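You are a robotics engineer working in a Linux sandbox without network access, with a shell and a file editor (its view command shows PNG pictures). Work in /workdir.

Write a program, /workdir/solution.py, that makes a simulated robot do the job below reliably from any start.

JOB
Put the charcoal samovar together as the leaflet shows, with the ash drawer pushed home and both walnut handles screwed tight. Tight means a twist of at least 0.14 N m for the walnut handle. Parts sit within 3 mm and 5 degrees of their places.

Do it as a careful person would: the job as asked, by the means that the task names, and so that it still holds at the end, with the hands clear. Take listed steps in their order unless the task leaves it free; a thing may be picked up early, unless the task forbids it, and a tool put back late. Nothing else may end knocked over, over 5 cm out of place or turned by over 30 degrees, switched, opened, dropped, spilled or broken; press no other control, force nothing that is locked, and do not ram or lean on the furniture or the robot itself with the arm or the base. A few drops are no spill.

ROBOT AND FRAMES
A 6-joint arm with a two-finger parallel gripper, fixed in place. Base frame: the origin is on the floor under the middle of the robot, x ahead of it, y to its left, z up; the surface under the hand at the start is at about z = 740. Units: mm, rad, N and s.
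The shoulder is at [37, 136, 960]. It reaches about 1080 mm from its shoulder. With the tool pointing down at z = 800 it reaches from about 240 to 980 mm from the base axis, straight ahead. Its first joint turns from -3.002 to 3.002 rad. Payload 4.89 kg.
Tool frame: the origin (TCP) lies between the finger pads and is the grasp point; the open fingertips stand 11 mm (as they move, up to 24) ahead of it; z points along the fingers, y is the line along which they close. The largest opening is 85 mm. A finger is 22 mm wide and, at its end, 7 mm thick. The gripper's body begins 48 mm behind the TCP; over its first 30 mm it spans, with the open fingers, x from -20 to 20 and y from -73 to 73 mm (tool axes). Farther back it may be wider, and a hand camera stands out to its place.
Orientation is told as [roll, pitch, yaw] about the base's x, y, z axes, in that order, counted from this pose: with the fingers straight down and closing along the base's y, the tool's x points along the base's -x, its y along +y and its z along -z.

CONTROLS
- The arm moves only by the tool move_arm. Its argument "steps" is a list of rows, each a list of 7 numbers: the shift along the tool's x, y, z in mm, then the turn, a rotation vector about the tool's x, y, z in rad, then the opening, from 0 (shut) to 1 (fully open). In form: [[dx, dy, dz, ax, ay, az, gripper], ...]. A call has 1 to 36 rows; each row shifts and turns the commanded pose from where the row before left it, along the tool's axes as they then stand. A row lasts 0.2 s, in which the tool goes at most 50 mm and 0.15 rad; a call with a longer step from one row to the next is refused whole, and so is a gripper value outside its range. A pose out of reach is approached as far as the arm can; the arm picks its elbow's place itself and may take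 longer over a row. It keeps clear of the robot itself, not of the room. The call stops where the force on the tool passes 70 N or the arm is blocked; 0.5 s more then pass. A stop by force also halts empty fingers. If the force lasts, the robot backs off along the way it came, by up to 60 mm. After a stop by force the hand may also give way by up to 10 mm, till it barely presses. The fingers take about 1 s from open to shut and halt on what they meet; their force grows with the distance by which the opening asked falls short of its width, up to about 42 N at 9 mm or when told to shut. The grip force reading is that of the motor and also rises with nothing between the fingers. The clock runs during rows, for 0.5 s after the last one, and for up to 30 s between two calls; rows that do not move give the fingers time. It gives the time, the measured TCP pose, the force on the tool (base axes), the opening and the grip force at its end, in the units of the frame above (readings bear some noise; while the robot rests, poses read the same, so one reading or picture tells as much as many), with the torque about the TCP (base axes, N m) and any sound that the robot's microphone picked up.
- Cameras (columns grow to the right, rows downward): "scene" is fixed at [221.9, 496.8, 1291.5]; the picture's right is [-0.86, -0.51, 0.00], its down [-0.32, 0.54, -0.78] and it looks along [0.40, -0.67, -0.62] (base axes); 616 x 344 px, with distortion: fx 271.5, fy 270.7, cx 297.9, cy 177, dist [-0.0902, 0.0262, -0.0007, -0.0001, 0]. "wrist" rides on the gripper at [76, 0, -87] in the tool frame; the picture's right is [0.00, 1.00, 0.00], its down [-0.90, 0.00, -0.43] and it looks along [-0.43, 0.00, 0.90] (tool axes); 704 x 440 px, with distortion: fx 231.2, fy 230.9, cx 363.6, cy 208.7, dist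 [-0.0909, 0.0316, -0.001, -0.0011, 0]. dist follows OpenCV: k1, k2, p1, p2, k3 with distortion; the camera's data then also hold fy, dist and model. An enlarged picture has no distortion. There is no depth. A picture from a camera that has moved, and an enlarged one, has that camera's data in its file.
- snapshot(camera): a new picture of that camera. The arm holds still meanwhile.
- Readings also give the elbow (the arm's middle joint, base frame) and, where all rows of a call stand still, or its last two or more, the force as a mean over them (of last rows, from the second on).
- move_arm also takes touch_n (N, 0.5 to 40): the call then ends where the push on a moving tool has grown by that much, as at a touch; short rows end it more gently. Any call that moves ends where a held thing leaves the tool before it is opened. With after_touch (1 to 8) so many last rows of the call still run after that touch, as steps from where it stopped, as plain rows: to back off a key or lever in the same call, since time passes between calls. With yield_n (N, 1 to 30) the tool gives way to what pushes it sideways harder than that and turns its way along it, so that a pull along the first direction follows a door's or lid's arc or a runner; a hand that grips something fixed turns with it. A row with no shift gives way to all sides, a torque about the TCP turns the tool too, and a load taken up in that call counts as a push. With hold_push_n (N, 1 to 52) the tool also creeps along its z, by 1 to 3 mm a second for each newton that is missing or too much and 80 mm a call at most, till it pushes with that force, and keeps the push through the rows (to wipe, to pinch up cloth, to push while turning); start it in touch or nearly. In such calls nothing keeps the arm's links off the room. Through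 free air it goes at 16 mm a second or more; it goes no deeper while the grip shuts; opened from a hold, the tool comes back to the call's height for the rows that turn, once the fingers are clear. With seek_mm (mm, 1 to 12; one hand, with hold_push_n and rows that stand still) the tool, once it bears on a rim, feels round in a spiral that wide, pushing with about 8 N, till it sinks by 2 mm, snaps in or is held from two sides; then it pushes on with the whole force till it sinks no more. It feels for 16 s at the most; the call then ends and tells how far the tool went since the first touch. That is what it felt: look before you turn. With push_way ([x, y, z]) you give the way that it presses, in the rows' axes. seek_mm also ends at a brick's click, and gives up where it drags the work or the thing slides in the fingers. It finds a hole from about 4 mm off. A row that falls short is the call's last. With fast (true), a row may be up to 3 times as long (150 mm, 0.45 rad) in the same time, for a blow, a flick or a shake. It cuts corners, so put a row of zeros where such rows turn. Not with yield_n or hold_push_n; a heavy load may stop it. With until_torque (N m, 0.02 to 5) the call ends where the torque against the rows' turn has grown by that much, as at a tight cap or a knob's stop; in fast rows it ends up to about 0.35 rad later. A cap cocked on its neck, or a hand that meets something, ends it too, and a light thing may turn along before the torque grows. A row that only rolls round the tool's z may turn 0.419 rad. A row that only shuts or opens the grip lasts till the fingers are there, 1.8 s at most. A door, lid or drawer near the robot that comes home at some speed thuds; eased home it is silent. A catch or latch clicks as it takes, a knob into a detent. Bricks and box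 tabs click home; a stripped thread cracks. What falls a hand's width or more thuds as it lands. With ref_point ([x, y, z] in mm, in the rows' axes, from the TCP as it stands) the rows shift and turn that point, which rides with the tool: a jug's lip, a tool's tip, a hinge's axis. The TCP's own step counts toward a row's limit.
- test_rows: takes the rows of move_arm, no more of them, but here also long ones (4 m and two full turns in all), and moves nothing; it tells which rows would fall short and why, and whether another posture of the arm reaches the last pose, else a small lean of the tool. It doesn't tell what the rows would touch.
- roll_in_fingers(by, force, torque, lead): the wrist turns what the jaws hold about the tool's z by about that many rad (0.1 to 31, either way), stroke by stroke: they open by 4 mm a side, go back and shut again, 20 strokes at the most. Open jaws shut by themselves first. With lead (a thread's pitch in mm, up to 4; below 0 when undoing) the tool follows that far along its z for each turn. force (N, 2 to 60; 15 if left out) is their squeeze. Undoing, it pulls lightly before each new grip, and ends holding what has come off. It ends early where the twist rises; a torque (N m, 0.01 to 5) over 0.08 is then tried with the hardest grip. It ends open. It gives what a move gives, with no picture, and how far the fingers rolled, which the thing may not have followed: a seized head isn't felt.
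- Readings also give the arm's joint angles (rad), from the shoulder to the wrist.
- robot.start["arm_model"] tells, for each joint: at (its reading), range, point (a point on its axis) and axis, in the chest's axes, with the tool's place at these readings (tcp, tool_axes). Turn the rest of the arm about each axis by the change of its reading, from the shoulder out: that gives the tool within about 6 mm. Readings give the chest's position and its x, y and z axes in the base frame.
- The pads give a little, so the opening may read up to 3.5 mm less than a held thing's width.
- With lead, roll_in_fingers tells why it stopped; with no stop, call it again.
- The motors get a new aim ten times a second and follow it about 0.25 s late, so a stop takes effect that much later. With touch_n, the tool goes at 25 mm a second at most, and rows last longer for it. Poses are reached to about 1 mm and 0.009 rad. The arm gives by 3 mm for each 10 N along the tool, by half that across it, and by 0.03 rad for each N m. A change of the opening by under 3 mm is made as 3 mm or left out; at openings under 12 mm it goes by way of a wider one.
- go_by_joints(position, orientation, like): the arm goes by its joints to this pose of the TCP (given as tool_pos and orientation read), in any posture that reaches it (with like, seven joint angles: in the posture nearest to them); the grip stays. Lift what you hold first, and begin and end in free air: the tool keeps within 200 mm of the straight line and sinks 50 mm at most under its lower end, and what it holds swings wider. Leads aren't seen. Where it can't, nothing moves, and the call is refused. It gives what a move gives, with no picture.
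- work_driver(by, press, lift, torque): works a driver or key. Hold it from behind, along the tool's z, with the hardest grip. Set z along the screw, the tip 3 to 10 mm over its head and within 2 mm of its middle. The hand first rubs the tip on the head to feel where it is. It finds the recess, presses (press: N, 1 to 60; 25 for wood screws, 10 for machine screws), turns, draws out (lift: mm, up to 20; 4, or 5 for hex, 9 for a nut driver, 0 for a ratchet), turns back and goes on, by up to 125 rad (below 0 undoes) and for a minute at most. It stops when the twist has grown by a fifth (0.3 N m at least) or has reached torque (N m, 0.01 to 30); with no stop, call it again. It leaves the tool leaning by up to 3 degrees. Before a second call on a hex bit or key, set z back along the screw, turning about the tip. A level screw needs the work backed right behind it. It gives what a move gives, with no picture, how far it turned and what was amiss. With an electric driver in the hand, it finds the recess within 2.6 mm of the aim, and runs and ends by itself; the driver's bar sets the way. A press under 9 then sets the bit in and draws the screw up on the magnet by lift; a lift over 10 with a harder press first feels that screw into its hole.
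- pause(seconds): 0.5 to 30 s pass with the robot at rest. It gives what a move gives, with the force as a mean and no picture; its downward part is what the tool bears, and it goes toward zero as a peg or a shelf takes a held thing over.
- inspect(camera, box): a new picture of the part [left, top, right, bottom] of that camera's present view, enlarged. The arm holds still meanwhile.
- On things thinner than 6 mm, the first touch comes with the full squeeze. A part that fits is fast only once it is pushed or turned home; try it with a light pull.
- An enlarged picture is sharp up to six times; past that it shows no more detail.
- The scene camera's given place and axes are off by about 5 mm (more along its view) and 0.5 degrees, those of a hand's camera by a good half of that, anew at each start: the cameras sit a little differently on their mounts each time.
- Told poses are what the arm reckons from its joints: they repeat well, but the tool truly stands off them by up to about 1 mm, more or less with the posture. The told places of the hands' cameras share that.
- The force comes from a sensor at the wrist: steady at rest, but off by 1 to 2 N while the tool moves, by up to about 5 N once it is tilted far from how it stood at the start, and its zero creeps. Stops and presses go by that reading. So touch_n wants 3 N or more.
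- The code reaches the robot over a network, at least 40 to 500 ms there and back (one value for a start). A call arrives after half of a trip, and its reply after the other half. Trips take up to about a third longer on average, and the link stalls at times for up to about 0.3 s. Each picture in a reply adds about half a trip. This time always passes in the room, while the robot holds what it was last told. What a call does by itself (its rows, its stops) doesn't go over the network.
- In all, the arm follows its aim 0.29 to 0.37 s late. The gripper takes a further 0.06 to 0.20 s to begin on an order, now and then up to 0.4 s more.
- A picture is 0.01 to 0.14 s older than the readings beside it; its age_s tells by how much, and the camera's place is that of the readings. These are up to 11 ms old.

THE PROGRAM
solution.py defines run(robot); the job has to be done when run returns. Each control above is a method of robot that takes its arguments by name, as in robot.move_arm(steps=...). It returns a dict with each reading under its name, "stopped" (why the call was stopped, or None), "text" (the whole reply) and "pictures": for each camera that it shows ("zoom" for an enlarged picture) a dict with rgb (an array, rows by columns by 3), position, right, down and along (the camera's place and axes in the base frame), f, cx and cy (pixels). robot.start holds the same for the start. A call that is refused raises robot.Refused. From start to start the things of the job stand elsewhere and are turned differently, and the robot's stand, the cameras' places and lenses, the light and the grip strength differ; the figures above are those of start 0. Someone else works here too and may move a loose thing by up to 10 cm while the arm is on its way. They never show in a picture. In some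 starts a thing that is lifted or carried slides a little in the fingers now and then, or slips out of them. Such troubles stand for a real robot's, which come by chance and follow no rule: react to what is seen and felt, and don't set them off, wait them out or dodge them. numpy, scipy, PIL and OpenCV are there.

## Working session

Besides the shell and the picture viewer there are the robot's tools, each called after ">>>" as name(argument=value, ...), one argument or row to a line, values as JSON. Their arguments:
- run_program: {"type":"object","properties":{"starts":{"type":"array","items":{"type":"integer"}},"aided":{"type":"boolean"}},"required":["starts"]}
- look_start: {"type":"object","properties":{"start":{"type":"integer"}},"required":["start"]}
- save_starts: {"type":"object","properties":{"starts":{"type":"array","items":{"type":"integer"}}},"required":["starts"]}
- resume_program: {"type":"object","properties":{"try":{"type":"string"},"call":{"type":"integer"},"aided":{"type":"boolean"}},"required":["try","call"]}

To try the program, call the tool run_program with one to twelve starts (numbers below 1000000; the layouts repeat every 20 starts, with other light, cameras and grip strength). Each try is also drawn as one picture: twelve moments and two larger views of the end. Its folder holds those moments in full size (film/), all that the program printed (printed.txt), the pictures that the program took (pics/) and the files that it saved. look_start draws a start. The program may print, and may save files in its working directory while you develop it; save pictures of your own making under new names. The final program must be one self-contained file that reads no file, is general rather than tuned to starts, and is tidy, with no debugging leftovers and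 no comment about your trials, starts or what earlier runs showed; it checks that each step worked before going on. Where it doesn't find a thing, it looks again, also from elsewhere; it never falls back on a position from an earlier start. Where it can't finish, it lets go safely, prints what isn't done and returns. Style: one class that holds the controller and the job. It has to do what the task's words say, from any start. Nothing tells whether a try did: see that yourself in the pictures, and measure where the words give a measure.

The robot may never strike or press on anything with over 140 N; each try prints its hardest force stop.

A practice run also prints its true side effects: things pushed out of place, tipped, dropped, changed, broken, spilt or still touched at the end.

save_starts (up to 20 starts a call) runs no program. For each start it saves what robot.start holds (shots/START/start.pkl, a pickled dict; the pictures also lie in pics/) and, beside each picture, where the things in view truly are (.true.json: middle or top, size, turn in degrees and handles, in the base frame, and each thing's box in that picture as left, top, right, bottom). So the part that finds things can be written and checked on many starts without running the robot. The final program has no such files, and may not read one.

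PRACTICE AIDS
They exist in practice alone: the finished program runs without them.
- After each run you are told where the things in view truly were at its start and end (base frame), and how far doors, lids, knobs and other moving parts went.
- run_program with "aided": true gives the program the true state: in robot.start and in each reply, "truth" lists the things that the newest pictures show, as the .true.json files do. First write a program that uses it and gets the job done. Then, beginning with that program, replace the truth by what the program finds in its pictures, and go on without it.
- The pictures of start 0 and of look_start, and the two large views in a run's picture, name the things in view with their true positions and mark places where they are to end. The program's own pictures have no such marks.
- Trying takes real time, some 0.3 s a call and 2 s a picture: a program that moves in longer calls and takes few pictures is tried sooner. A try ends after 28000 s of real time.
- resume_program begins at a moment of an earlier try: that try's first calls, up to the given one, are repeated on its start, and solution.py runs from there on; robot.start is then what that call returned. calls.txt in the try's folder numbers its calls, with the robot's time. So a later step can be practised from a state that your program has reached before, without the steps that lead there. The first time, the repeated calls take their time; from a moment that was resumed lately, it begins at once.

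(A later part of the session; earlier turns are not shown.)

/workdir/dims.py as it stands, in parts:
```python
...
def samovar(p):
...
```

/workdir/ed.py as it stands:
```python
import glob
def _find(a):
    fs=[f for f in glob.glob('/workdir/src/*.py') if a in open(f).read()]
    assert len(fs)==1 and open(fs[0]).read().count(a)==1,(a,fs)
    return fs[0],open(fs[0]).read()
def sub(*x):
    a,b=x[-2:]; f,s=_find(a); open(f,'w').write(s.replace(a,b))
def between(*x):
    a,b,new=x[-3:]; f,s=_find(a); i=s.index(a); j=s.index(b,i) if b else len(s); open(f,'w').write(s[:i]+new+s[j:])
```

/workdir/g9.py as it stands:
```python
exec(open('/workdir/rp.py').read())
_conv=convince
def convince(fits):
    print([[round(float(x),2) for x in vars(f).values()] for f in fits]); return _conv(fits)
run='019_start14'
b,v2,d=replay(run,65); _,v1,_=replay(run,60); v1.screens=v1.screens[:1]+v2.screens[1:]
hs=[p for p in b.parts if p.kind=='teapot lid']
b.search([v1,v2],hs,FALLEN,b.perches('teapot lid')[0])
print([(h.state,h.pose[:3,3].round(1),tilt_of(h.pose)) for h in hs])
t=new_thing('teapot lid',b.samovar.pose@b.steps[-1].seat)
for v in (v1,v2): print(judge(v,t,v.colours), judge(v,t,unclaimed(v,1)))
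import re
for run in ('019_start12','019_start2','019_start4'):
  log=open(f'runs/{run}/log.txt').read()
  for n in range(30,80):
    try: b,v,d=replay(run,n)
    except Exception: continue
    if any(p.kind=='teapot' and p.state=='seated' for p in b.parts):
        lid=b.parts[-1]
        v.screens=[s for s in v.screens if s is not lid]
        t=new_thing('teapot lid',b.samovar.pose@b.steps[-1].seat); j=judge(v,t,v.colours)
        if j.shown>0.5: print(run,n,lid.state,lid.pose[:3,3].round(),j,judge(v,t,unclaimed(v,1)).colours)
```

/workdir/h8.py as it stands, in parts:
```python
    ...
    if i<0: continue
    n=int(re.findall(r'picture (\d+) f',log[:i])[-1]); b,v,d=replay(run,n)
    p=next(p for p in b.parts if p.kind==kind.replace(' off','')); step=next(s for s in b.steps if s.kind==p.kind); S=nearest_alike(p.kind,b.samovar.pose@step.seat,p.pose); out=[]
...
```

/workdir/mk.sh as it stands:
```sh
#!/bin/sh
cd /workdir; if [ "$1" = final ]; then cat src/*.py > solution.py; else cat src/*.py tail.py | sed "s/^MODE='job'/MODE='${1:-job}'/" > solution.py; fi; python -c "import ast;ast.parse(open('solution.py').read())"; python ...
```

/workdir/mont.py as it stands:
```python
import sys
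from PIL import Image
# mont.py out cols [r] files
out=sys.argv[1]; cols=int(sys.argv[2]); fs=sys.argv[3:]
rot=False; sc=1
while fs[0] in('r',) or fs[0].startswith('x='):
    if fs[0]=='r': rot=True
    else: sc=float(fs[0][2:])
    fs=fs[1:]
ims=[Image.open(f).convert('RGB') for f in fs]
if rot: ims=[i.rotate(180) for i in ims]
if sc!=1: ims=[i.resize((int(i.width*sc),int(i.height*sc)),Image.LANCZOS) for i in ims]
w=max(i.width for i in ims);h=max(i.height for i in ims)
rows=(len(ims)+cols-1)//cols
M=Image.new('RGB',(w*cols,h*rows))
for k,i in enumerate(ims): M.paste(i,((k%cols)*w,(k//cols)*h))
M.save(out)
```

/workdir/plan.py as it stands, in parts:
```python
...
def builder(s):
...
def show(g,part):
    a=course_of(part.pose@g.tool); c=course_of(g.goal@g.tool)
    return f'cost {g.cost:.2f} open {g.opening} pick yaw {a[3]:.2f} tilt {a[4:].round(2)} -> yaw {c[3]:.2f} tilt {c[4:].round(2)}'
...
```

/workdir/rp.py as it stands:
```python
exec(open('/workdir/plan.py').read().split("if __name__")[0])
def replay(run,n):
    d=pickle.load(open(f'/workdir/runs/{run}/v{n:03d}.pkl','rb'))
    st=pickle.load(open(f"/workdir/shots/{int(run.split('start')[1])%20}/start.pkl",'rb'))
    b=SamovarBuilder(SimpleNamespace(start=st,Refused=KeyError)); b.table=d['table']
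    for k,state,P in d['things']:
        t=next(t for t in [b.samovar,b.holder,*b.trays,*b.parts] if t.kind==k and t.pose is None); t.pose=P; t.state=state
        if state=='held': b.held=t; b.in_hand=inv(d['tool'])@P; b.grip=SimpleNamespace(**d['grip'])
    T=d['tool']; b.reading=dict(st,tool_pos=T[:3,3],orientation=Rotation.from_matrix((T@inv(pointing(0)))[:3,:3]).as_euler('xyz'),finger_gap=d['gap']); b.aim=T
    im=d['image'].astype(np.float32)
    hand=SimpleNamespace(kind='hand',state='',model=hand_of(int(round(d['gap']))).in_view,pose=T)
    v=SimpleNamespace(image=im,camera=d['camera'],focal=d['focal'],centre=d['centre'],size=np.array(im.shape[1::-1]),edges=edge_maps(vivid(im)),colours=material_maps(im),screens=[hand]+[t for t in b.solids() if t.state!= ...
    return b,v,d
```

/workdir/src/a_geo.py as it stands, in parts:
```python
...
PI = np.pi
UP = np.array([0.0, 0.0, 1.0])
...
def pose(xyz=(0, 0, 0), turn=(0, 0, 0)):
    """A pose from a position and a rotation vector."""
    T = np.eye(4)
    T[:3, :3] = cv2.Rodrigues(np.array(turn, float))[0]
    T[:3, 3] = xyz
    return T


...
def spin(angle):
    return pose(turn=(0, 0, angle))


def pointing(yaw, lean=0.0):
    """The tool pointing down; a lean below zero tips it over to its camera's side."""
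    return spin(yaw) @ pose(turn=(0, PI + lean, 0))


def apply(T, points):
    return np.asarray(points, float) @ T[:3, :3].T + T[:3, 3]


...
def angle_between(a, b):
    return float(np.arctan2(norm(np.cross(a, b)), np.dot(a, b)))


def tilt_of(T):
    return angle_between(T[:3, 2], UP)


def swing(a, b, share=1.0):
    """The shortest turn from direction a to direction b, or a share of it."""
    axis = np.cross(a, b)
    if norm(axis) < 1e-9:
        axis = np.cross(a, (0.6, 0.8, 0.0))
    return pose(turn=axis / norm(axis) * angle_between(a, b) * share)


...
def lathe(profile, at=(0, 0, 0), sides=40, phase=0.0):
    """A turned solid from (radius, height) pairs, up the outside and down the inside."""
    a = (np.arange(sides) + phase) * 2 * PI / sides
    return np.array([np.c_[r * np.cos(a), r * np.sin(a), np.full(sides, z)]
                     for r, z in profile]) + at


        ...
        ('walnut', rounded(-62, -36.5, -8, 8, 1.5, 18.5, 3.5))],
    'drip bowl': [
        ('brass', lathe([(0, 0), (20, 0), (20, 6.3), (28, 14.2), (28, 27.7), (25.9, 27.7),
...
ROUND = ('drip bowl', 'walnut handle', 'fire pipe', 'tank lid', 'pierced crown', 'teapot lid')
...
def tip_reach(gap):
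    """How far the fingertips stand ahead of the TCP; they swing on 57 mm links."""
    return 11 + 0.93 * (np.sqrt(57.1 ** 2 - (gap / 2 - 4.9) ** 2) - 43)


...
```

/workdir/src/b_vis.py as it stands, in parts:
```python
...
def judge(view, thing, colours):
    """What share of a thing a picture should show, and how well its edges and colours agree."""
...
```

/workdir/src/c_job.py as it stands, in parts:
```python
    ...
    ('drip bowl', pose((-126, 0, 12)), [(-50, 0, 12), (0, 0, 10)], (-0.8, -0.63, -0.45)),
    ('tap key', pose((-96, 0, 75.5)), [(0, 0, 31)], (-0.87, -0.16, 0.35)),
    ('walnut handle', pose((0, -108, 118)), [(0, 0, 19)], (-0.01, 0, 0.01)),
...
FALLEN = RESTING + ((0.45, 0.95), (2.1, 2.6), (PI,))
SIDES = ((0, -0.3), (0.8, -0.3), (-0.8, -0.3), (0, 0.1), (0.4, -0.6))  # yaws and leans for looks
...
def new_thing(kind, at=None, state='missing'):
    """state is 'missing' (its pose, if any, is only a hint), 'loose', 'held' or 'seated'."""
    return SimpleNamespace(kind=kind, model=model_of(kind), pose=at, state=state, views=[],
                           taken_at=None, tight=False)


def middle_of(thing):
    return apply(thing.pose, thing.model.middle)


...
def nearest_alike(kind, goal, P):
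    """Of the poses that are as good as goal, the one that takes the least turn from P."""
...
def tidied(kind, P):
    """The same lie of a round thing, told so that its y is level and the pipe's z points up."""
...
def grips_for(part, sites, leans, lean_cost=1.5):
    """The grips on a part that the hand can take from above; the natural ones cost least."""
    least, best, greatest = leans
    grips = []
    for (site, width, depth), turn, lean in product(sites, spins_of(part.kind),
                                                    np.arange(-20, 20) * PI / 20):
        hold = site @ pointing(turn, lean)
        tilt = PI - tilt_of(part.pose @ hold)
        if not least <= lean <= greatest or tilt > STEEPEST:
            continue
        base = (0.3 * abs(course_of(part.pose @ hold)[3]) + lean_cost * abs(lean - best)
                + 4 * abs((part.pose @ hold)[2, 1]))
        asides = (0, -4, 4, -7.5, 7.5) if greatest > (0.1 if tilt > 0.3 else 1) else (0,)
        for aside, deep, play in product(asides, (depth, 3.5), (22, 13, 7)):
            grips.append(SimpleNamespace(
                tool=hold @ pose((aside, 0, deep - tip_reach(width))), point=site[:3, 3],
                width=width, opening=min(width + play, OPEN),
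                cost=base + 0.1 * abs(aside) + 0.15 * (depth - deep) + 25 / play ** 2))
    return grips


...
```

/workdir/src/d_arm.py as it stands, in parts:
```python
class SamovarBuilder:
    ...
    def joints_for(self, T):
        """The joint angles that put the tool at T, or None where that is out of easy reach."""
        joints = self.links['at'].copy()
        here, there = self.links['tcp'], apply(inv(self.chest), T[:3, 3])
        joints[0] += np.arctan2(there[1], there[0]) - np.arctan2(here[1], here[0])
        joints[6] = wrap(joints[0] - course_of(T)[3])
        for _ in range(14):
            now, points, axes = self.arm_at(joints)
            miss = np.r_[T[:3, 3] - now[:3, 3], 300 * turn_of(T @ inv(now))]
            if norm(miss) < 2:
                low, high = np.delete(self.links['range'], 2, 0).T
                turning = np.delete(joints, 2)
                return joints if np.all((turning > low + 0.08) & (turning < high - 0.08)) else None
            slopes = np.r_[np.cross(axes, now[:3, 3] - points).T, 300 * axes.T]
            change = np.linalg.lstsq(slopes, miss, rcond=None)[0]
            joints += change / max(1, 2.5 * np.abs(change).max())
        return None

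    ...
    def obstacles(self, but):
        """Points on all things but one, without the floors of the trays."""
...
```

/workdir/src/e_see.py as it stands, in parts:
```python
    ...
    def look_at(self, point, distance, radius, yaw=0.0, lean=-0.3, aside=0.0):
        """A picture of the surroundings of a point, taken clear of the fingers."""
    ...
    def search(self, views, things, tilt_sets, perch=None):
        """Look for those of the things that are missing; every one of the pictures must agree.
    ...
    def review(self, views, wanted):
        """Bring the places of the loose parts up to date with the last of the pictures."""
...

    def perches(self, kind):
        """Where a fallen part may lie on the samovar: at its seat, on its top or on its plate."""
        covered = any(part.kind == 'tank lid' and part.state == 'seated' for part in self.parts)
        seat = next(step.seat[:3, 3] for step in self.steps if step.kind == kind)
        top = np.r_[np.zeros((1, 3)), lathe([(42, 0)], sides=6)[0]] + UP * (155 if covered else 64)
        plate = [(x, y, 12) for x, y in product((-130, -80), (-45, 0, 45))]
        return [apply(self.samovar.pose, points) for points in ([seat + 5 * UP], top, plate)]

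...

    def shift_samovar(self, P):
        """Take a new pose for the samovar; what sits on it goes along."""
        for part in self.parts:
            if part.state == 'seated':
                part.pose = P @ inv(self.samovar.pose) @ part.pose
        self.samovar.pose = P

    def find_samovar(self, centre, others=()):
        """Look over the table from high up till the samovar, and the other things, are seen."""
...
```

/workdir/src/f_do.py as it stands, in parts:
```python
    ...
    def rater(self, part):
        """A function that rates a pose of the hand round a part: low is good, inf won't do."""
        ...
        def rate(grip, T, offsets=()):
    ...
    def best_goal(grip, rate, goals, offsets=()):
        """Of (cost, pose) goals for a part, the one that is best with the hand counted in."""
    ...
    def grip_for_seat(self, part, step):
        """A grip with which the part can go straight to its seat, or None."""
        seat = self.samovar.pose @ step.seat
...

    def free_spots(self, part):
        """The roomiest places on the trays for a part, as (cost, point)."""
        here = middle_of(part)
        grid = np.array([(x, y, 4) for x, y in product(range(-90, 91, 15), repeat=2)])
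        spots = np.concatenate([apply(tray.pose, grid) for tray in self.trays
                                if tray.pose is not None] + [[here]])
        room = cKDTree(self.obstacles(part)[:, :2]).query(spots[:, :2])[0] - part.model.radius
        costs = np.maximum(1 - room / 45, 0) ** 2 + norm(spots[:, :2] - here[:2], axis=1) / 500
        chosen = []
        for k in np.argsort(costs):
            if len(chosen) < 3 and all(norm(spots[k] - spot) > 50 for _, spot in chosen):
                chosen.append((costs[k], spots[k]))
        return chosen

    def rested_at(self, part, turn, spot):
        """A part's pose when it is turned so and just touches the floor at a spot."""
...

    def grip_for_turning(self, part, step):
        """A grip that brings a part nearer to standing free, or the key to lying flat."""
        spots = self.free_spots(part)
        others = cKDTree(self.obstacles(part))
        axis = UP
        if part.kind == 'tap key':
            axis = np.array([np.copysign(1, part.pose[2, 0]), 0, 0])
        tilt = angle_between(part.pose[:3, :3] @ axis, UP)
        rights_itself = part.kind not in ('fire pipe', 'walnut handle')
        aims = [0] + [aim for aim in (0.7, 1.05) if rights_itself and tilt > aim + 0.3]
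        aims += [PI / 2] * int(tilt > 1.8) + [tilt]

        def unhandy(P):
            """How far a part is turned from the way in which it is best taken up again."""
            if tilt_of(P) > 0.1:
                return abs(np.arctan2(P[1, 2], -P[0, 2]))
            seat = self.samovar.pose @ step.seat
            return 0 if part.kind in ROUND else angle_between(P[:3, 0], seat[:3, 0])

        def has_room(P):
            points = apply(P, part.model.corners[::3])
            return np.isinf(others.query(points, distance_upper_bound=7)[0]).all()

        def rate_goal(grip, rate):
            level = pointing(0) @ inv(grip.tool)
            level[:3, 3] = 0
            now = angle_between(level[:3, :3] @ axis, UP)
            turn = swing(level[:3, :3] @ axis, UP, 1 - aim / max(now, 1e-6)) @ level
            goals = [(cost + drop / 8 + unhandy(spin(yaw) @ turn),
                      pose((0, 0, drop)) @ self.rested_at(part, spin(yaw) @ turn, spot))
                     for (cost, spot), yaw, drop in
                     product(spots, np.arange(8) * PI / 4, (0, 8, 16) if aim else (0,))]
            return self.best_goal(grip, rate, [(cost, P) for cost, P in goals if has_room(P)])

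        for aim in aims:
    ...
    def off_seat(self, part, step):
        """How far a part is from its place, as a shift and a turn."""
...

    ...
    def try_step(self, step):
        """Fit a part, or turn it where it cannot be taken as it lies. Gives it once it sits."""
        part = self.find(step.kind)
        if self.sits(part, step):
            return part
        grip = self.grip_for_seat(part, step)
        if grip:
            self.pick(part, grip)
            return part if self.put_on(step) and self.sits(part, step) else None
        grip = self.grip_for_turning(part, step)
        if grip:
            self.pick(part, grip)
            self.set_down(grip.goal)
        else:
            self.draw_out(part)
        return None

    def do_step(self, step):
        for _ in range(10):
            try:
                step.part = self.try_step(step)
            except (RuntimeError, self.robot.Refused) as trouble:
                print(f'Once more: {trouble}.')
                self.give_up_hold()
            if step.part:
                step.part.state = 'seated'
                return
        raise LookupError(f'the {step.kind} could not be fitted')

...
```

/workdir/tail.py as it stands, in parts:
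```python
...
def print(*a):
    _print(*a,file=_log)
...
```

```bash
cd /workdir && cat > e_.py <<'EOF'
from ed import *
sub("[(0, 0, 31)], (-0.87, -0.16, 0.35)),","[(0, 0, 31)], (-1.3, -0.16, 0.35)),")
between("    def perches(self, kind):","    def shift_samovar(self, P):",'''    def perches(self, step):
        """Where a fallen part may lie on the samovar: at its seat, on its top or on its plate."""
        covered = any(part.kind == 'tank lid' and part.state == 'seated' for part in self.parts)
        seat = [step.seat[:3, 3] + 5 * UP]
        top = np.r_[np.zeros((1, 3)), lathe([(42, 0)], sides=6)[0]] + UP * (155 if covered else 64)
        plate = [(x, y, 12) for x, y in product((-130, -80), (-45, 0, 45))]
        return [apply(self.samovar.pose, points) for points in (seat, top, plate)]

    def find(self, step):
        """A loose part for a step, just seen and known from two sides."""
        fellows = [part for part in self.parts if part.kind == step.kind]

        def likeliest(state):
            """The part in the given state, else the one at the seat, else the most upright."""
            return min((p for p in fellows if p.state != 'seated'), key=lambda p: (
                p.state != state, p.pose is None or self.off_seat(p, step)[0] > 40,
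                0 if p.pose is None else tilt_of(p.pose)))

        part = likeliest('missing')
        spots = [self.samovar.pose[:3, 3] + (x, y, 0)
                 for x, y in product((-260, -70, 140), (-460, -230, 0, 230, 460))]
        place = spots[2] if part.pose is None else middle_of(part)
        spots.sort(key=lambda spot: norm(spot - place))
        on_samovar = (middle_of(self.samovar) + self.perches(step)[0][0]) / 2 + 50 * UP
        for spot in [place, on_samovar] + spots:
            views, likely = [], spot is place or spot is on_samovar
            for side in SIDES if likely else SIDES[1:3]:
                try:
                    view = (self.look_at(middle_of(part), 270, 105, *side)
                            if part.state == 'loose' else self.look_at(spot, 350, 170, *side))
                except RuntimeError as trouble:
                    print(f'Looking for the {step.kind}: {trouble}.')
                    continue
                fit = judge(view, self.samovar, view.colours)
                if fit.shown > 0.3 and fit.edges < 0.4:
                    self.find_samovar(self.samovar.pose[:3, 3])
                views = views[-1:] + [view]
                self.review(views, step.kind)
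                for perch in self.perches(step) if spot is on_samovar and len(views) > 1 else ():
                    self.search(views, fellows, FALLEN, perch)
                part = likeliest('missing' if likely else 'loose')
                if part.state == 'loose' and len(part.views) > 1 and part.views[-1] is view:
                    return part
        raise LookupError(f'the {step.kind} is nowhere to be seen')

''')
sub("part = self.find(step.kind)","part = self.find(step)")
sub("""        def unhandy(P):
            \"\"\"How far a part is turned from the way in which it is best taken up again.\"\"\"
            if tilt_of(P) > 0.1:
                return abs(np.arctan2(P[1, 2], -P[0, 2]))
            seat = self.samovar.pose @ step.seat
            return 0 if part.kind in ROUND else angle_between(P[:3, 0], seat[:3, 0])
""","""        seat, rate = self.samovar.pose @ step.seat, self.rater(part)
        next_grip = self.grip_for_seat(new_thing(part.kind, seat), step)
        known = {}

        def unhandy(P):
            \"\"\"How hard a part at P is to take up again.\"\"\"
            if tilt_of(P) > 0.1:
                return abs(np.arctan2(P[1, 2], -P[0, 2]))
            P = nearest_alike(part.kind, P, seat)
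            key = tuple(P.round(1).flat)
            if key not in known:
                known[key] = min(rate(next_grip, P @ next_grip.tool), 5) if next_grip else 0
            return known[key] + 0.5 * angle_between(P[:3, 0], seat[:3, 0])
""")
sub("        for _ in range(10):\n            try:\n                step.part","        for _ in range(14):\n            try:\n                step.part")
sub("if len(chosen) < 3 and all","if len(chosen) < 4 and all")
EOF
python e_.py; sed -i "s/perches('teapot lid')/perches(b.steps[-1])/" g9.py; ./mk.sh; awk 'length>100' src/*.py; cat plan.py; sed -n 1,60p k3.py
```

```text
exec(open('/workdir/dev.py').read())
import time
def layout(s):
    T={}
    for c in ['scene','wrist']:
        for t in json.load(open(f'/workdir/shots/{s}/pics/000_{c}.true.json'))['things']: T[(t['name'],tuple(t['centre']))]=t
    for r in RUNS:
        if int(r.split('start')[1])%20==s: return scene_of(r)
    out=[true_pose(t) for t in T.values() if t['name'] in KIND]
    if s==3 and not any(k=='samovar' for k,_ in out): out.append(('samovar',pose((793,-120,740))))
    return out
def builder(s):
    st=pickle.load(open(f'/workdir/shots/{s}/start.pkl','rb'))
    b=SamovarBuilder(SimpleNamespace(start=st,Refused=KeyError))
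    L=layout(s)
    for k,P in L:
        t=next(t for t in [b.samovar,*b.trays,*b.parts] if t.kind==k and t.pose is None)
        t.pose=tidied(k,P); t.state='loose'
        if k=='tap key': b.holder.pose=P; b.holder.state='loose'
    if b.trays[1].pose is None:
        pipe=next(p for p in b.parts if p.kind=='fire pipe'); d=next(p for p in b.parts if p.kind=='ash drawer')
        R=d.pose@spin(-PI/2); R[:3,3]=pipe.pose[:3,3]; b.trays[1].pose=R@pose((-80,80,-4)); b.trays[1].state='loose'
    return b
def show(g,part):
    a=course_of(part.pose@g.tool); c=course_of(g.goal@g.tool)
    return f'cost {g.cost:.2f} open {g.opening} pick yaw {a[3]:.2f} tilt {a[4:].round(2)} -> yaw {c[3]:.2f} tilt {c[4:].round(2)}'
if __name__=='__main__':
  for s in map(int,sys.argv[1:]):
    b=builder(s); print('== layout',s,[p.kind for p in b.parts if p.pose is None])
    if b.samovar.pose is None: continue
    for step in b.steps:
        ps=sorted([p for p in b.parts if p.kind==step.kind and p.state=='loose'],key=lambda p:tilt_of(p.pose))
        if not ps: print('  no',step.kind); continue
        part=ps[0]
        for it in range(4):
            t=time.time(); g=b.grip_for_seat(part,step)
            if g:
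                print(f'  {step.kind:14s} {time.time()-t:.1f}s',show(g,part)); part.pose=g.goal; part.state='seated'; break
            t1=time.time()
            try: g=b.grip_for_turning(part,step)
            except RuntimeError as e: print('  FAIL',step.kind,e); break
            print(f'  {step.kind:14s} TURN {t1-t:.1f}s {time.time()-t1:.1f}s',show(g,part),'tilt after %.2f'%tilt_of(g.goal),'moved',(g.goal[:3,3]-part.pose[:3,3]).round()); part.pose=tidied(part.kind,g.goal)
exec(open('/workdir/rp.py').read())
import time
for run,n in (('016_start6',37),('016_start10',50),('016_start15',29)):
    b,v,d=replay(run,n); key=next(p for p in b.parts if p.kind=='tap key'); t0=time.time()
    T,s=b.stroke_for(key); print(apply(inv(key.pose),apply(T,(0,0,tip_reach(0)))).round(1),course_of(T).round(2),s.round(),time.time()-t0)
```

```bash
cd /workdir && cat > k5.py <<'EOF'
exec(open('/workdir/rp.py').read())
import re
def picks(run,kind):
    L=open(f'runs/{run}/log.txt').read().splitlines(); n=0
    for l in L:
        m=re.search(r'picture (\d+)',l)
        if m: n=int(m.group(1))
        if l.startswith('PICK '+kind): yield n
def settle(b,part,P):
    if part.kind=='tap key':
        z=P[:3,2]*(1,1,0); z/=norm(z); R=swing(P[:3,2],z*np.sin(1.77)+UP*np.cos(1.77))@P; R[:3,3]=0
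        return b.rested_at(part,R,apply(P,part.model.middle))
    if tilt_of(P)<1.1:
        R=swing(P[:3,2],UP)@P; R[:3,3]=0; return b.rested_at(part,R,apply(P,part.model.middle))
    return P
def plan(b,part,step):
    for it in range(4):
        t=time.time(); g=b.grip_for_seat(part,step)
        if g: print(f'  {step.kind:14s} {time.time()-t:.1f}s',show(g,part)); return it
        t1=time.time(); g=b.grip_for_turning(part,step)
        if not g: print('  no turning grip'); return -1
        print(f'  {step.kind:14s} TURN {t1-t:.1f}s {time.time()-t1:.1f}s',show(g,part),'tilt after %.2f'%tilt_of(g.goal),'moved',(g.goal[:3,3]-part.pose[:3,3]).round(),flush=True); part.pose=tidied(part.kind,settle(b,part,g.goal))
    print('  FAIL'); return -1
if __name__=='__main__':
  for run,kind,k in eval(sys.argv[1]):
    n=list(picks(run,kind))[k]; b,v,d=replay(run,n)
    part=next(p for p in b.parts if p.kind==kind and p.state=='loose'); step=next(s for s in b.steps if s.kind==kind)
    print(run,n,kind,part.pose[:3,3].round(),round(tilt_of(part.pose),2),flush=True); plan(b,part,step)
EOF
python k5.py "[('022_start%d'%s,'tap key',k) for s in (6,9,12,17,18) for k in (1,3)]" > o1.txt 2>&1 &
python k5.py "[('022_start9','ash drawer',1),('022_start9','ash drawer',2),('022_start6','ash drawer',1),('022_start6','ash drawer',5),('022_start1','ash drawer',2),('022_start15','ash drawer',1),('022_start17','ash drawer',1)]" > o2.txt 2>&1; wait; cat o1.txt o2.txt
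```

```text
Traceback (most recent call last):
  File "/workdir/k5.py", line 27, in <module>
    part=next(p for p in b.parts if p.kind==kind and p.state=='loose'); step=next(s for s in b.steps if s.kind==kind)
StopIteration
Traceback (most recent call last):
  File "/workdir/k5.py", line 27, in <module>
    part=next(p for p in b.parts if p.kind==kind and p.state=='loose'); step=next(s for s in b.steps if s.kind==kind)
StopIteration
```

```bash
cd /workdir && sed -i "s/n=list(picks(run,kind))\[k\];/n=list(picks(run,kind))[k]+1;/" k5.py
python k5.py "[('022_start%d'%s,'tap key',k) for s in (6,9,12,17,18) for k in (1,3)]" > o1.txt 2>&1 &
python k5.py "[('022_start9','ash drawer',1),('022_start9','ash drawer',2),('022_start6','ash drawer',1),('022_start6','ash drawer',5),('022_start1','ash drawer',2),('022_start15','ash drawer',1),('022_start17','ash drawer',1)]" > o2.txt 2>&1; wait; cat o1.txt o2.txt
```

```text
Still running in the background as job /tmp/bash_jobs.1000/7e6d6ab814c4 (pid 5496).
```

```bash
cd /workdir && cat o1.txt o2.txt
```

```text
022_start6 56 tap key [ 523. -188.  752.] 1.74
  tap key        TURN 0.0s 36.0s cost 0.96 open 32 pick yaw 2.67 tilt [-0.02  0.02] -> yaw -0.00 tilt [-0.    0.16] tilt after 1.57 moved [ -67. -152.   -0.]
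  tap key        TURN 0.4s 2.5s cost 0.08 open 32 pick yaw -0.00 tilt [-0.   -0.04] -> yaw -0.00 tilt [-0.    0.16] tilt after 1.57 moved [ 1.  0. -5.]
  tap key        TURN 0.4s 2.4s cost 0.08 open 32 pick yaw -0.00 tilt [-0.   -0.04] -> yaw -0.00 tilt [-0.    0.16] tilt after 1.57 moved [ 1.  0. -5.]
  tap key        TURN 0.4s 2.4s cost 0.08 open 32 pick yaw -0.00 tilt [-0.   -0.04] -> yaw -0.00 tilt [-0.    0.16] tilt after 1.57 moved [ 1.  0. -5.]
  FAIL
022_start6 64 tap key [ 450. -337.  756.] 1.72
  tap key        TURN 0.0s 7.9s cost 0.61 open 23 pick yaw 0.01 tilt [-0.11 -0.15] -> yaw -0.00 tilt [0. 0.] tilt after 1.57 moved [ 6. -2. -4.]
  tap key        TURN 0.4s 2.1s cost 0.08 open 32 pick yaw -0.00 tilt [ 0.   -0.04] -> yaw -0.00 tilt [-0.    0.16] tilt after 1.57 moved [ 1.  0. -5.]
  tap key        TURN 0.4s 2.1s cost 0.08 open 32 pick yaw -0.00 tilt [-0.   -0.04] -> yaw -0.00 tilt [-0.    0.16] tilt after 1.57 moved [ 1.  0. -5.]
  tap key        TURN 0.4s 2.1s cost 0.08 open 32 pick yaw -0.00 tilt [-0.   -0.04] -> yaw -0.00 tilt [-0.    0.16] tilt after 1.57 moved [ 1.  0. -5.]
  FAIL
022_start9 67 tap key [ 557. -175.  747.] 1.3
  tap key        TURN 0.0s 78.6s cost 1.91 open 19 pick yaw -1.66 tilt [ 0.27 -0.02] -> yaw 0.00 tilt [-0.87 -0.  ] tilt after 1.57 moved [ 25. -40.  18.]
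  tap key        TURN 0.0s 58.2s cost 1.91 open 68 pick yaw -1.53 tilt [ 0.39 -0.19] -> yaw -1.57 tilt [-0.31  0.  ] tilt after 1.57 moved [-107. -163.  -12.]
  tap key        TURN 0.6s 1.5s cost 0.08 open 32 pick yaw -0.00 tilt [-0.   -0.04] -> yaw -0.00 tilt [-0.    0.16] tilt after 1.57 moved [ 1.  0. -5.]
  tap key        TURN 0.6s 1.5s cost 0.08 open 32 pick yaw -0.00 tilt [-0.   -0.04] -> yaw -0.00 tilt [-0.    0.16] tilt after 1.57 moved [ 1.  0. -5.]
  FAIL
022_start9 73 tap key [ 573. -213.  759.] 1.78
  tap key        TURN 0.0s 15.9s cost 0.80 open 32 pick yaw -0.06 tilt [ 0.12 -0.37] -> yaw -0.00 tilt [-0.   -0.16] tilt after 1.57 moved [ -99. -166.   -5.]
  tap key        TURN 0.6s 1.5s cost 0.08 open 32 pick yaw -0.00 tilt [-0.   -0.04] -> yaw -0.00 tilt [-0.    0.16] tilt after 1.57 moved [ 1.  0. -5.]
  tap key        TURN 0.6s 1.5s cost 0.08 open 32 pick yaw -0.00 tilt [-0.   -0.04] -> yaw -0.00 tilt [-0.    0.16] tilt after 1.57 moved [ 1.  0. -5.]
  tap key        TURN 0.6s 1.5s cost 0.08 open 32 pick yaw -0.00 tilt [-0.   -0.04] -> yaw -0.00 tilt [-0.    0.16] tilt after 1.57 moved [ 1.  0. -5.]
  FAIL
022_start12 35 tap key [ 563. -209.  764.] 1.66
  tap key        TURN 0.4s 9.1s cost 0.79 open 32 pick yaw -1.20 tilt [-0.05 -0.12] -> yaw -0.00 tilt [0. 0.] tilt after 1.57 moved [ -44. -120.  -10.]
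  tap key        0.5s cost 4.21 open 54 pick yaw 3.14 tilt [ 0.   -0.51] -> yaw 0.00 tilt [ 0.   -1.26]
022_start12 43 tap key [ 517. -329.  758.] 1.75
  tap key        TURN 0.0s 0.9s cost 0.32 open 32 pick yaw 0.00 tilt [-0.06 -0.17] -> yaw -0.00 tilt [0. 0.] tilt after 1.57 moved [ 0. -0. -4.]
  tap key        0.6s cost 4.21 open 54 pick yaw 3.14 tilt [ 0.   -0.51] -> yaw 0.00 tilt [ 0.   -1.26]
022_start17 36 tap key [ 611. -266.  754.] 1.77
  tap key        TURN 0.0s 6.3s cost 3.39 open 17 pick yaw -2.86 tilt [-0.28  0.62] -> yaw -0.00 tilt [ 0.   -0.47] tilt after 1.57 moved [  6. -98.  -1.]
  tap key        0.4s cost 4.21 open 54 pick yaw -3.14 tilt [-0.   -0.51] -> yaw -0.00 tilt [-0.   -1.26]
022_start17 44 tap key [ 614. -364.  757.] 1.74
  tap key        TURN 0.0s 0.9s cost 0.46 open 32 pick yaw 0.00 tilt [-0.09 -0.17] -> yaw -0.00 tilt [0. 0.] tilt after 1.57 moved [ 3. -1. -4.]
  tap key        0.4s cost 4.21 open 54 pick yaw -3.14 tilt [-0.   -0.51] -> yaw -0.00 tilt [-0.   -1.26]
022_start18 30 tap key [ 619. -224.  751.] 1.74
  tap key        TURN 0.1s 26.3s cost 2.04 open 54 pick yaw -1.93 tilt [ 0.14 -0.03] -> yaw 0.00 tilt [-0.    0.31] tilt after 1.57 moved [ -86. -167.   -0.]
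  tap key        0.4s cost 4.21 open 54 pick yaw -3.14 tilt [ 0.   -0.51] -> yaw 0.00 tilt [ 0.   -1.26]
022_start18 38 tap key [ 529. -391.  755.] 1.72
  tap key        TURN 0.0s 0.6s cost 0.39 open 32 pick yaw -0.00 tilt [ 0.08 -0.15] -> yaw -0.00 tilt [0. 0.] tilt after 1.57 moved [ 0.  0. -4.]
  tap key        0.4s cost 4.21 open 54 pick yaw 3.14 tilt [ 0.   -0.51] -> yaw 0.00 tilt [ 0.   -1.26]
022_start9 15 ash drawer [ 528. -185.  758.] 0.32
  ash drawer     TURN 1.7s 100.0s cost 1.53 open 48 pick yaw 0.80 tilt [-0.3  -0.12] -> yaw 1.57 tilt [0. 0.] tilt after 0.00 moved [   9. -149.  -13.]
  ash drawer     TURN 0.3s 44.4s cost 0.52 open 48 pick yaw 1.57 tilt [0. 0.] -> yaw 1.57 tilt [0. 0.] tilt after 0.00 moved [0. 0. 0.]
  ash drawer     TURN 0.3s 45.8s cost 0.52 open 48 pick yaw 1.57 tilt [0. 0.] -> yaw 1.57 tilt [0. 0.] tilt after 0.00 moved [0. 0. 0.]
  ash drawer     TURN 0.3s 46.1s cost 0.52 open 48 pick yaw 1.57 tilt [0. 0.] -> yaw 1.57 tilt [0. 0.] tilt after 0.00 moved [0. 0. 0.]
  FAIL
022_start9 19 ash drawer [ 537. -334.  745.] 0.0
  ash drawer     TURN 0.4s 47.6s cost 0.52 open 48 pick yaw -1.57 tilt [ 0. -0.] -> yaw -1.57 tilt [0. 0.] tilt after 0.00 moved [0. 0. 0.]
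  ash drawer     TURN 0.4s 46.3s cost 0.52 open 48 pick yaw 1.57 tilt [0. 0.] -> yaw 1.57 tilt [0. 0.] tilt after 0.00 moved [0. 0. 0.]
  ash drawer     TURN 0.4s 46.5s cost 0.52 open 48 pick yaw 1.57 tilt [0. 0.] -> yaw 1.57 tilt [0. 0.] tilt after 0.00 moved [0. 0. 0.]
  ash drawer     TURN 0.4s 45.9s cost 0.52 open 48 pick yaw 1.57 tilt [0. 0.] -> yaw 1.57 tilt [0. 0.] tilt after 0.00 moved [0. 0. 0.]
  FAIL
022_start6 15 ash drawer [ 522. -224.  757.] 1.57
  ash drawer     TURN 0.0s 80.4s cost 1.58 open 41 pick yaw -1.54 tilt [-0.55 -0.02] -> yaw -1.57 tilt [0.   0.87] tilt after 0.70 moved [  33. -134.    5.]
  ash drawer     TURN 0.5s 40.3s cost 0.66 open 48 pick yaw -2.04 tilt [0. 0.] -> yaw -0.79 tilt [0. 0.] tilt after 0.00 moved [-122.  -57.    0.]
```

```bash
cd /workdir && kill -- -$(cat /tmp/bash_jobs.1000/7e6d6ab814c4/pid); cat > k6.py <<'EOF'
exec(open('/workdir/k5.py').read().split("if __name__")[0])
for s in range(20):
    b=builder(s)
    if b.samovar.pose is None: continue
    step=b.steps[2]; seat=b.samovar.pose@step.seat; part=next(p for p in b.parts if p.kind=='tap key')
    bowl=next(p for p in b.parts if p.kind=='drip bowl'); bowl.pose=b.samovar.pose@b.steps[1].seat
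    dr=b.parts[0]; dr.pose=b.samovar.pose@b.steps[0].seat
    rate=b.rater(part); out=[]
    for turn,lean in [(0,-k*PI/20) for k in (5,6,7,8)]+[(PI,k*PI/20) for k in (5,6,7,8)]:
        g=SimpleNamespace(width=32,opening=45); T=seat@pose((0,0,40))@pointing(turn,lean)@pose((0,0,2-tip_reach(32)))
        out.append(round(float(rate(g,T,[(0,0,31)])),1))
    print(s,b.samovar.pose[:2,3].round(),out)
b,v,d=replay('022_start9',19); part=b.parts[0]; step=b.steps[0]
seat, rate = b.samovar.pose @ step.seat, b.rater(part)
ng=b.grip_for_seat(new_thing(part.kind, seat), step); print(ng)
others = cKDTree(b.obstacles(part))
for c,spot in b.free_spots(part):
    print(round(c,2),spot.round())
    for yaw in np.arange(8)*PI/4:
        P=b.rested_at(part,spin(yaw),spot); print('    ',round(yaw,2),others.query(apply(P,part.model.corners[::3]))[0].min().round(1),rate(ng,P@ng.tool))
EOF
python k6.py
```

```text
0 [693. -20.] [0.0, 0.0, 0.0, inf, 0.0, 0.0, 0.0, inf]
1 [642.  30.] [0.0, inf, inf, inf, 0.0, inf, inf, inf]
2 [843. -70.] [0.0, 0.0, 0.0, 0.1, 0.0, 0.0, 0.0, inf]
3 [ 793. -120.] [0.0, 0.0, 0.0, 0.1, 0.0, 0.0, 0.0, 0.1]
4 [ 843. -120.] [0.0, 0.0, 0.0, 0.1, 0.0, 0.0, 0.0, 0.1]
5 [693. -70.] [0.0, 0.0, 0.0, inf, 0.0, 0.0, 0.0, inf]
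6 [693. -70.] [0.0, 0.0, 0.0, inf, 0.0, 0.0, 0.0, inf]
7 [ 743. -120.] [0.0, 0.0, 0.0, 0.0, 0.0, 0.0, 0.0, 0.0]
8 [ 693. -120.] [0.0, 0.0, 0.0, 0.0, 0.0, 0.0, 0.0, 0.0]
9 [693. -20.] [0.0, 0.0, 0.0, inf, 0.0, 0.0, 0.0, inf]
10 [843. -70.] [0.0, 0.0, 0.0, 0.1, 0.0, 0.0, 0.0, inf]
11 [793. -20.] [0.0, 0.0, 0.0, 0.1, 0.0, 0.0, 0.0, inf]
12 [ 693. -120.] [0.0, 0.0, 0.0, 0.0, 0.0, 0.0, 0.0, 0.0]
13 [692.  30.] [0.0, 0.0, 0.0, inf, 0.0, 0.0, 0.0, inf]
14 [692.  30.] [0.0, 0.0, 0.0, inf, 0.0, 0.0, 0.0, inf]
15 [ 643. -170.] [0.0, 0.0, 0.0, 0.0, 0.0, 0.0, 0.0, 0.0]
16 [692.  30.] [0.0, 0.0, 0.0, inf, 0.0, 0.0, 0.0, inf]
17 [ 843. -120.] [0.0, 0.0, 0.0, 0.1, 0.0, 0.0, 0.0, 0.1]
19 [793. -20.] [0.0, 0.0, 0.0, 0.1, 0.0, 0.0, 0.0, inf]
namespace(tool=array([[ -0.89100652,   0.        ,   0.4539905 , -58.32255062],
       [  0.        ,   1.        ,   0.        ,   0.        ],
       [ -0.4539905 ,   0.        ,  -0.89100652,  30.29653579],
       [  0.        ,   0.        ,   0.        ,   1.        ]]), point=array([-49.,   0.,  12.]), width=16, opening=38, cost=np.float64(0.6636005600138297), goal=array([[ 7.09827346e-01, -7.04375628e-01, -3.38128932e-04,
         6.64039946e+02],
       [ 7.04375635e-01,  7.09827410e-01, -1.18829592e-04,
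        -4.91378085e+01],
       [ 3.23713853e-04, -1.53821287e-04,  9.99999936e-01,
         7.53528225e+02],
       [ 0.00000000e+00,  0.00000000e+00,  0.00000000e+00,
         1.00000000e+00]]))
1.94 [ 537. -335.  746.]
     0.0 1.0 inf
     0.79 1.0 inf
     1.57 10.7 inf
     2.36 1.0 inf
     3.14 0.7 inf
     3.93 0.3 inf
     4.71 10.0 inf
     5.5 0.3 inf
2.21 [ 446. -378.  746.]
     0.0 0.3 inf
     0.79 1.0 inf
     1.57 1.7 inf
     2.36 5.1 inf
     3.14 1.4 inf
     3.93 1.3 inf
     4.71 0.8 inf
     5.5 3.9 inf
2.65 [ 523. -275.  746.]
     0.0 0.8 inf
     0.79 0.7 inf
     1.57 17.7 inf
     2.36 1.6 inf
     3.14 0.9 inf
     3.93 1.4 inf
     4.71 13.1 inf
     5.5 0.6 inf
2.91 [ 433. -273.  746.]
     0.0 5.4 inf
     0.79 0.5 inf
     1.57 8.6 inf
     2.36 1.1 inf
     3.14 7.8 inf
     3.93 0.5 inf
     4.71 6.5 2.091517188686873
     5.5 2.5 inf
```

```bash
cd /workdir && cat > e_.py <<'EOF'
from ed import *
sub("[(0, 0, 31)], (-1.3, -0.16, 0.35)),","[(0, 0, 31)], (-1.3, -0.16, 1.3)),")
sub("        for aside, deep, play in product(asides, (depth, 3.5), (22, 13, 7)):",
"""        shallow = 1.5 if part.kind == 'tap key' else 3.5
        for aside, deep, play in product(asides, (depth, shallow), (22, 13, 7)):""")
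between("        seat, rate = self.samovar.pose @ step.seat, self.rater(part)\n        next_grip","        def has_room(P):",'''        known = {}

        def unhandy(P):
            """How hard a part that is let go at P will be to take up again."""
            if aim:
                return abs(np.arctan2(P[1, 2], -P[0, 2]))
            before, part.pose = part.pose, tidied(part.kind, P)
            lie = tuple(part.pose.round(1).flat)
            if lie not in known:
                grip = self.grip_for_seat(part, step)
                known[lie] = 0.5 * grip.cost if grip else 5
            part.pose = before
            return known[lie]

''')
sub("""            axis = np.array([np.copysign(1, part.pose[2, 0]), 0, 0])
""","""            axis = np.array([np.copysign(0.98, part.pose[2, 0]), 0, -0.2])
""")
sub("""            goals = [(cost + drop / 8 + unhandy(spin(yaw) @ turn),
                      pose((0, 0, drop)) @ self.rested_at(part, spin(yaw) @ turn, spot))
                     for (cost, spot), yaw, drop in
                     product(spots, np.arange(8) * PI / 4, (0, 8, 16) if aim else (0,))]
            return self.best_goal(grip, rate, [(cost, P) for cost, P in goals if has_room(P)])
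""","""            goals = [(cost + drop / 8,
                      pose((0, 0, drop)) @ self.rested_at(part, spin(yaw) @ turn, spot))
                     for (cost, spot), yaw, drop in
                     product(spots, np.arange(8) * PI / 4, (0, 8, 16) if aim else (0,))]
            return self.best_goal(grip, rate,
                                  [(cost + unhandy(P), P) for cost, P in goals if has_room(P)])
""")
sub("if len(chosen) < 4 and all","if len(chosen) < 3 and all")
sub("""                chosen.append((costs[k], spots[k]))
        return chosen
""","""                chosen.append((costs[k], spots[k]))
        return chosen + [(1.5, self.samovar.pose[:3, 3] - (250, 0, 0))]
""")
sub('''"""The roomiest places on the trays for a part, as (cost, point)."""''','''"""The roomiest places on the trays, and one before the samovar, as (cost, point)."""''')
EOF
python e_.py; ./mk.sh; awk 'length>100' src/*.py
timeout 560 python k5.py "[('022_start%d'%s,'tap key',k) for s in (6,9,12,17,18) for k in (1,3)]" > o1.txt 2>&1 &
timeout 560 python k5.py "[('022_start9','ash drawer',1),('022_start9','ash drawer',2),('022_start6','ash drawer',1),('022_start6','ash drawer',5),('022_start1','ash drawer',2),('022_start15','ash drawer',1),('022_start17','ash drawer',1)]" > o2.txt 2>&1; wait; cat o1.txt o2.txt
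```

```text
022_start6 56 tap key [ 523. -188.  752.] 1.74
  tap key        TURN 0.1s 96.5s cost 0.31 open 32 pick yaw -0.47 tilt [-0.09 -0.12] -> yaw -0.00 tilt [ 0.   -0.11] tilt after 1.77 moved [  -2. -170.    5.]
  tap key        0.9s cost 3.10 open 54 pick yaw -0.00 tilt [0.   0.83] -> yaw 0.00 tilt [ 0.   -0.94]
022_start6 64 tap key [ 450. -337.  756.] 1.72
  tap key        TURN 0.8s 161.1s cost 0.59 open 23 pick yaw -0.00 tilt [-0.11  0.  ] -> yaw -0.00 tilt [-0.   -0.04] tilt after 1.77 moved [ 5. -2.  1.]
  tap key        2.2s cost 4.37 open 45 pick yaw -3.14 tilt [ 0.   -0.67] -> yaw 0.00 tilt [ 0.  -1.1]
022_start9 67 tap key [ 557. -175.  747.] 1.3
  tap key        TURN 0.0s 70.3s cost 1.97 open 19 pick yaw -1.66 tilt [ 0.43 -0.03] -> yaw 0.00 tilt [-0.82 -0.17] tilt after 1.82 moved [ 24. -35.  29.]
022_start9 15 ash drawer [ 528. -185.  758.] 0.32
  ash drawer     TURN 1.7s 64.5s cost 1.53 open 48 pick yaw 0.80 tilt [-0.3  -0.12] -> yaw 0.79 tilt [0. 0.] tilt after 0.00 moved [-84. 166. -17.]
  ash drawer     3.0s cost 0.66 open 38 pick yaw 0.79 tilt [ 0.33 -0.33] -> yaw 0.78 tilt [ 0.33 -0.33]
022_start9 19 ash drawer [ 537. -334.  745.] 0.0
  ash drawer     TURN 0.4s 50.5s cost 0.52 open 48 pick yaw 1.58 tilt [ 0. -0.] -> yaw 0.79 tilt [0. 0.] tilt after 0.00 moved [-93. 315.  -4.]
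  ash drawer     2.9s cost 0.66 open 38 pick yaw 0.79 tilt [ 0.33 -0.33] -> yaw 0.78 tilt [ 0.33 -0.33]
022_start6 15 ash drawer [ 522. -224.  757.] 1.57
  ash drawer     TURN 0.0s 57.2s cost 1.58 open 41 pick yaw -1.54 tilt [-0.55 -0.02] -> yaw -0.79 tilt [-0.62  0.62] tilt after 0.70 moved [-74. 160.   1.]
  ash drawer     3.3s cost 0.99 open 38 pick yaw 1.88 tilt [0.45 0.15] -> yaw 0.79 tilt [ 0.33 -0.33]
022_start6 28 ash drawer [ 427. -417.  743.] 0.0
  ash drawer     TURN 0.3s 45.8s cost 0.29 open 48 pick yaw -0.78 tilt [-0. -0.] -> yaw 0.79 tilt [0. 0.] tilt after 0.00 moved [ 16. 347.  -4.]
  ash drawer     3.3s cost 1.14 open 38 pick yaw -2.36 tilt [-0.33  0.33] -> yaw 0.79 tilt [ 0.33 -0.33]
022_start1 18 ash drawer [524. -88. 757.] 1.52
  ash drawer     TURN 0.0s 39.4s cost 1.35 open 41 pick yaw 0.90 tilt [ 0.17 -0.2 ] -> yaw -0.79 tilt [-0.62  0.62] tilt after 0.70 moved [-125.  123.   11.]
  ash drawer     3.2s cost 0.76 open 38 pick yaw -1.10 tilt [-0.42 -0.21] -> yaw 0.79 tilt [ 0.33 -0.33]
022_start15 16 ash drawer [ 524. -283.  756.] 1.51
  ash drawer     TURN 0.0s 39.1s cost 1.33 open 41 pick yaw 0.70 tilt [ 0.12 -0.23] -> yaw -0.79 tilt [-0.62  0.62] tilt after 0.70 moved [-126.  118.   11.]
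  ash drawer     TURN 1.0s 28.7s cost 0.38 open 48 pick yaw -1.10 tilt [0. 0.] -> yaw 0.79 tilt [0. 0.] tilt after 0.00 moved [0. 1. 0.]
  ash drawer     2.9s cost 0.66 open 38 pick yaw 0.79 tilt [ 0.33 -0.33] -> yaw 0.79 tilt [ 0.33 -0.33]
022_start17 15 ash drawer [ 725. -223.  746.] 0.4
  ash drawer     TURN 0.3s 47.7s cost 1.91 open 48 pick yaw 0.50 tilt [0.37 0.15] -> yaw -0.00 tilt [0. 0.] tilt after 0.00 moved [-131.  104.   -6.]
  ash drawer     2.4s cost 0.43 open 38 pick yaw -0.00 tilt [ 0.   -0.47] -> yaw 0.78 tilt [ 0.33 -0.33]
```

```bash
cd /workdir && python mont.py m.png 4 $(for s in 0 1 2 3 4 5 6 7 8 9 10 11 12 13 14 15 16 17 18 19; do echo shots/$s/pics/000_scene.png; done) && python -c "
from PIL import Image; print(Image.open('m.png').size)"
```

```text
(2464, 1720)
```

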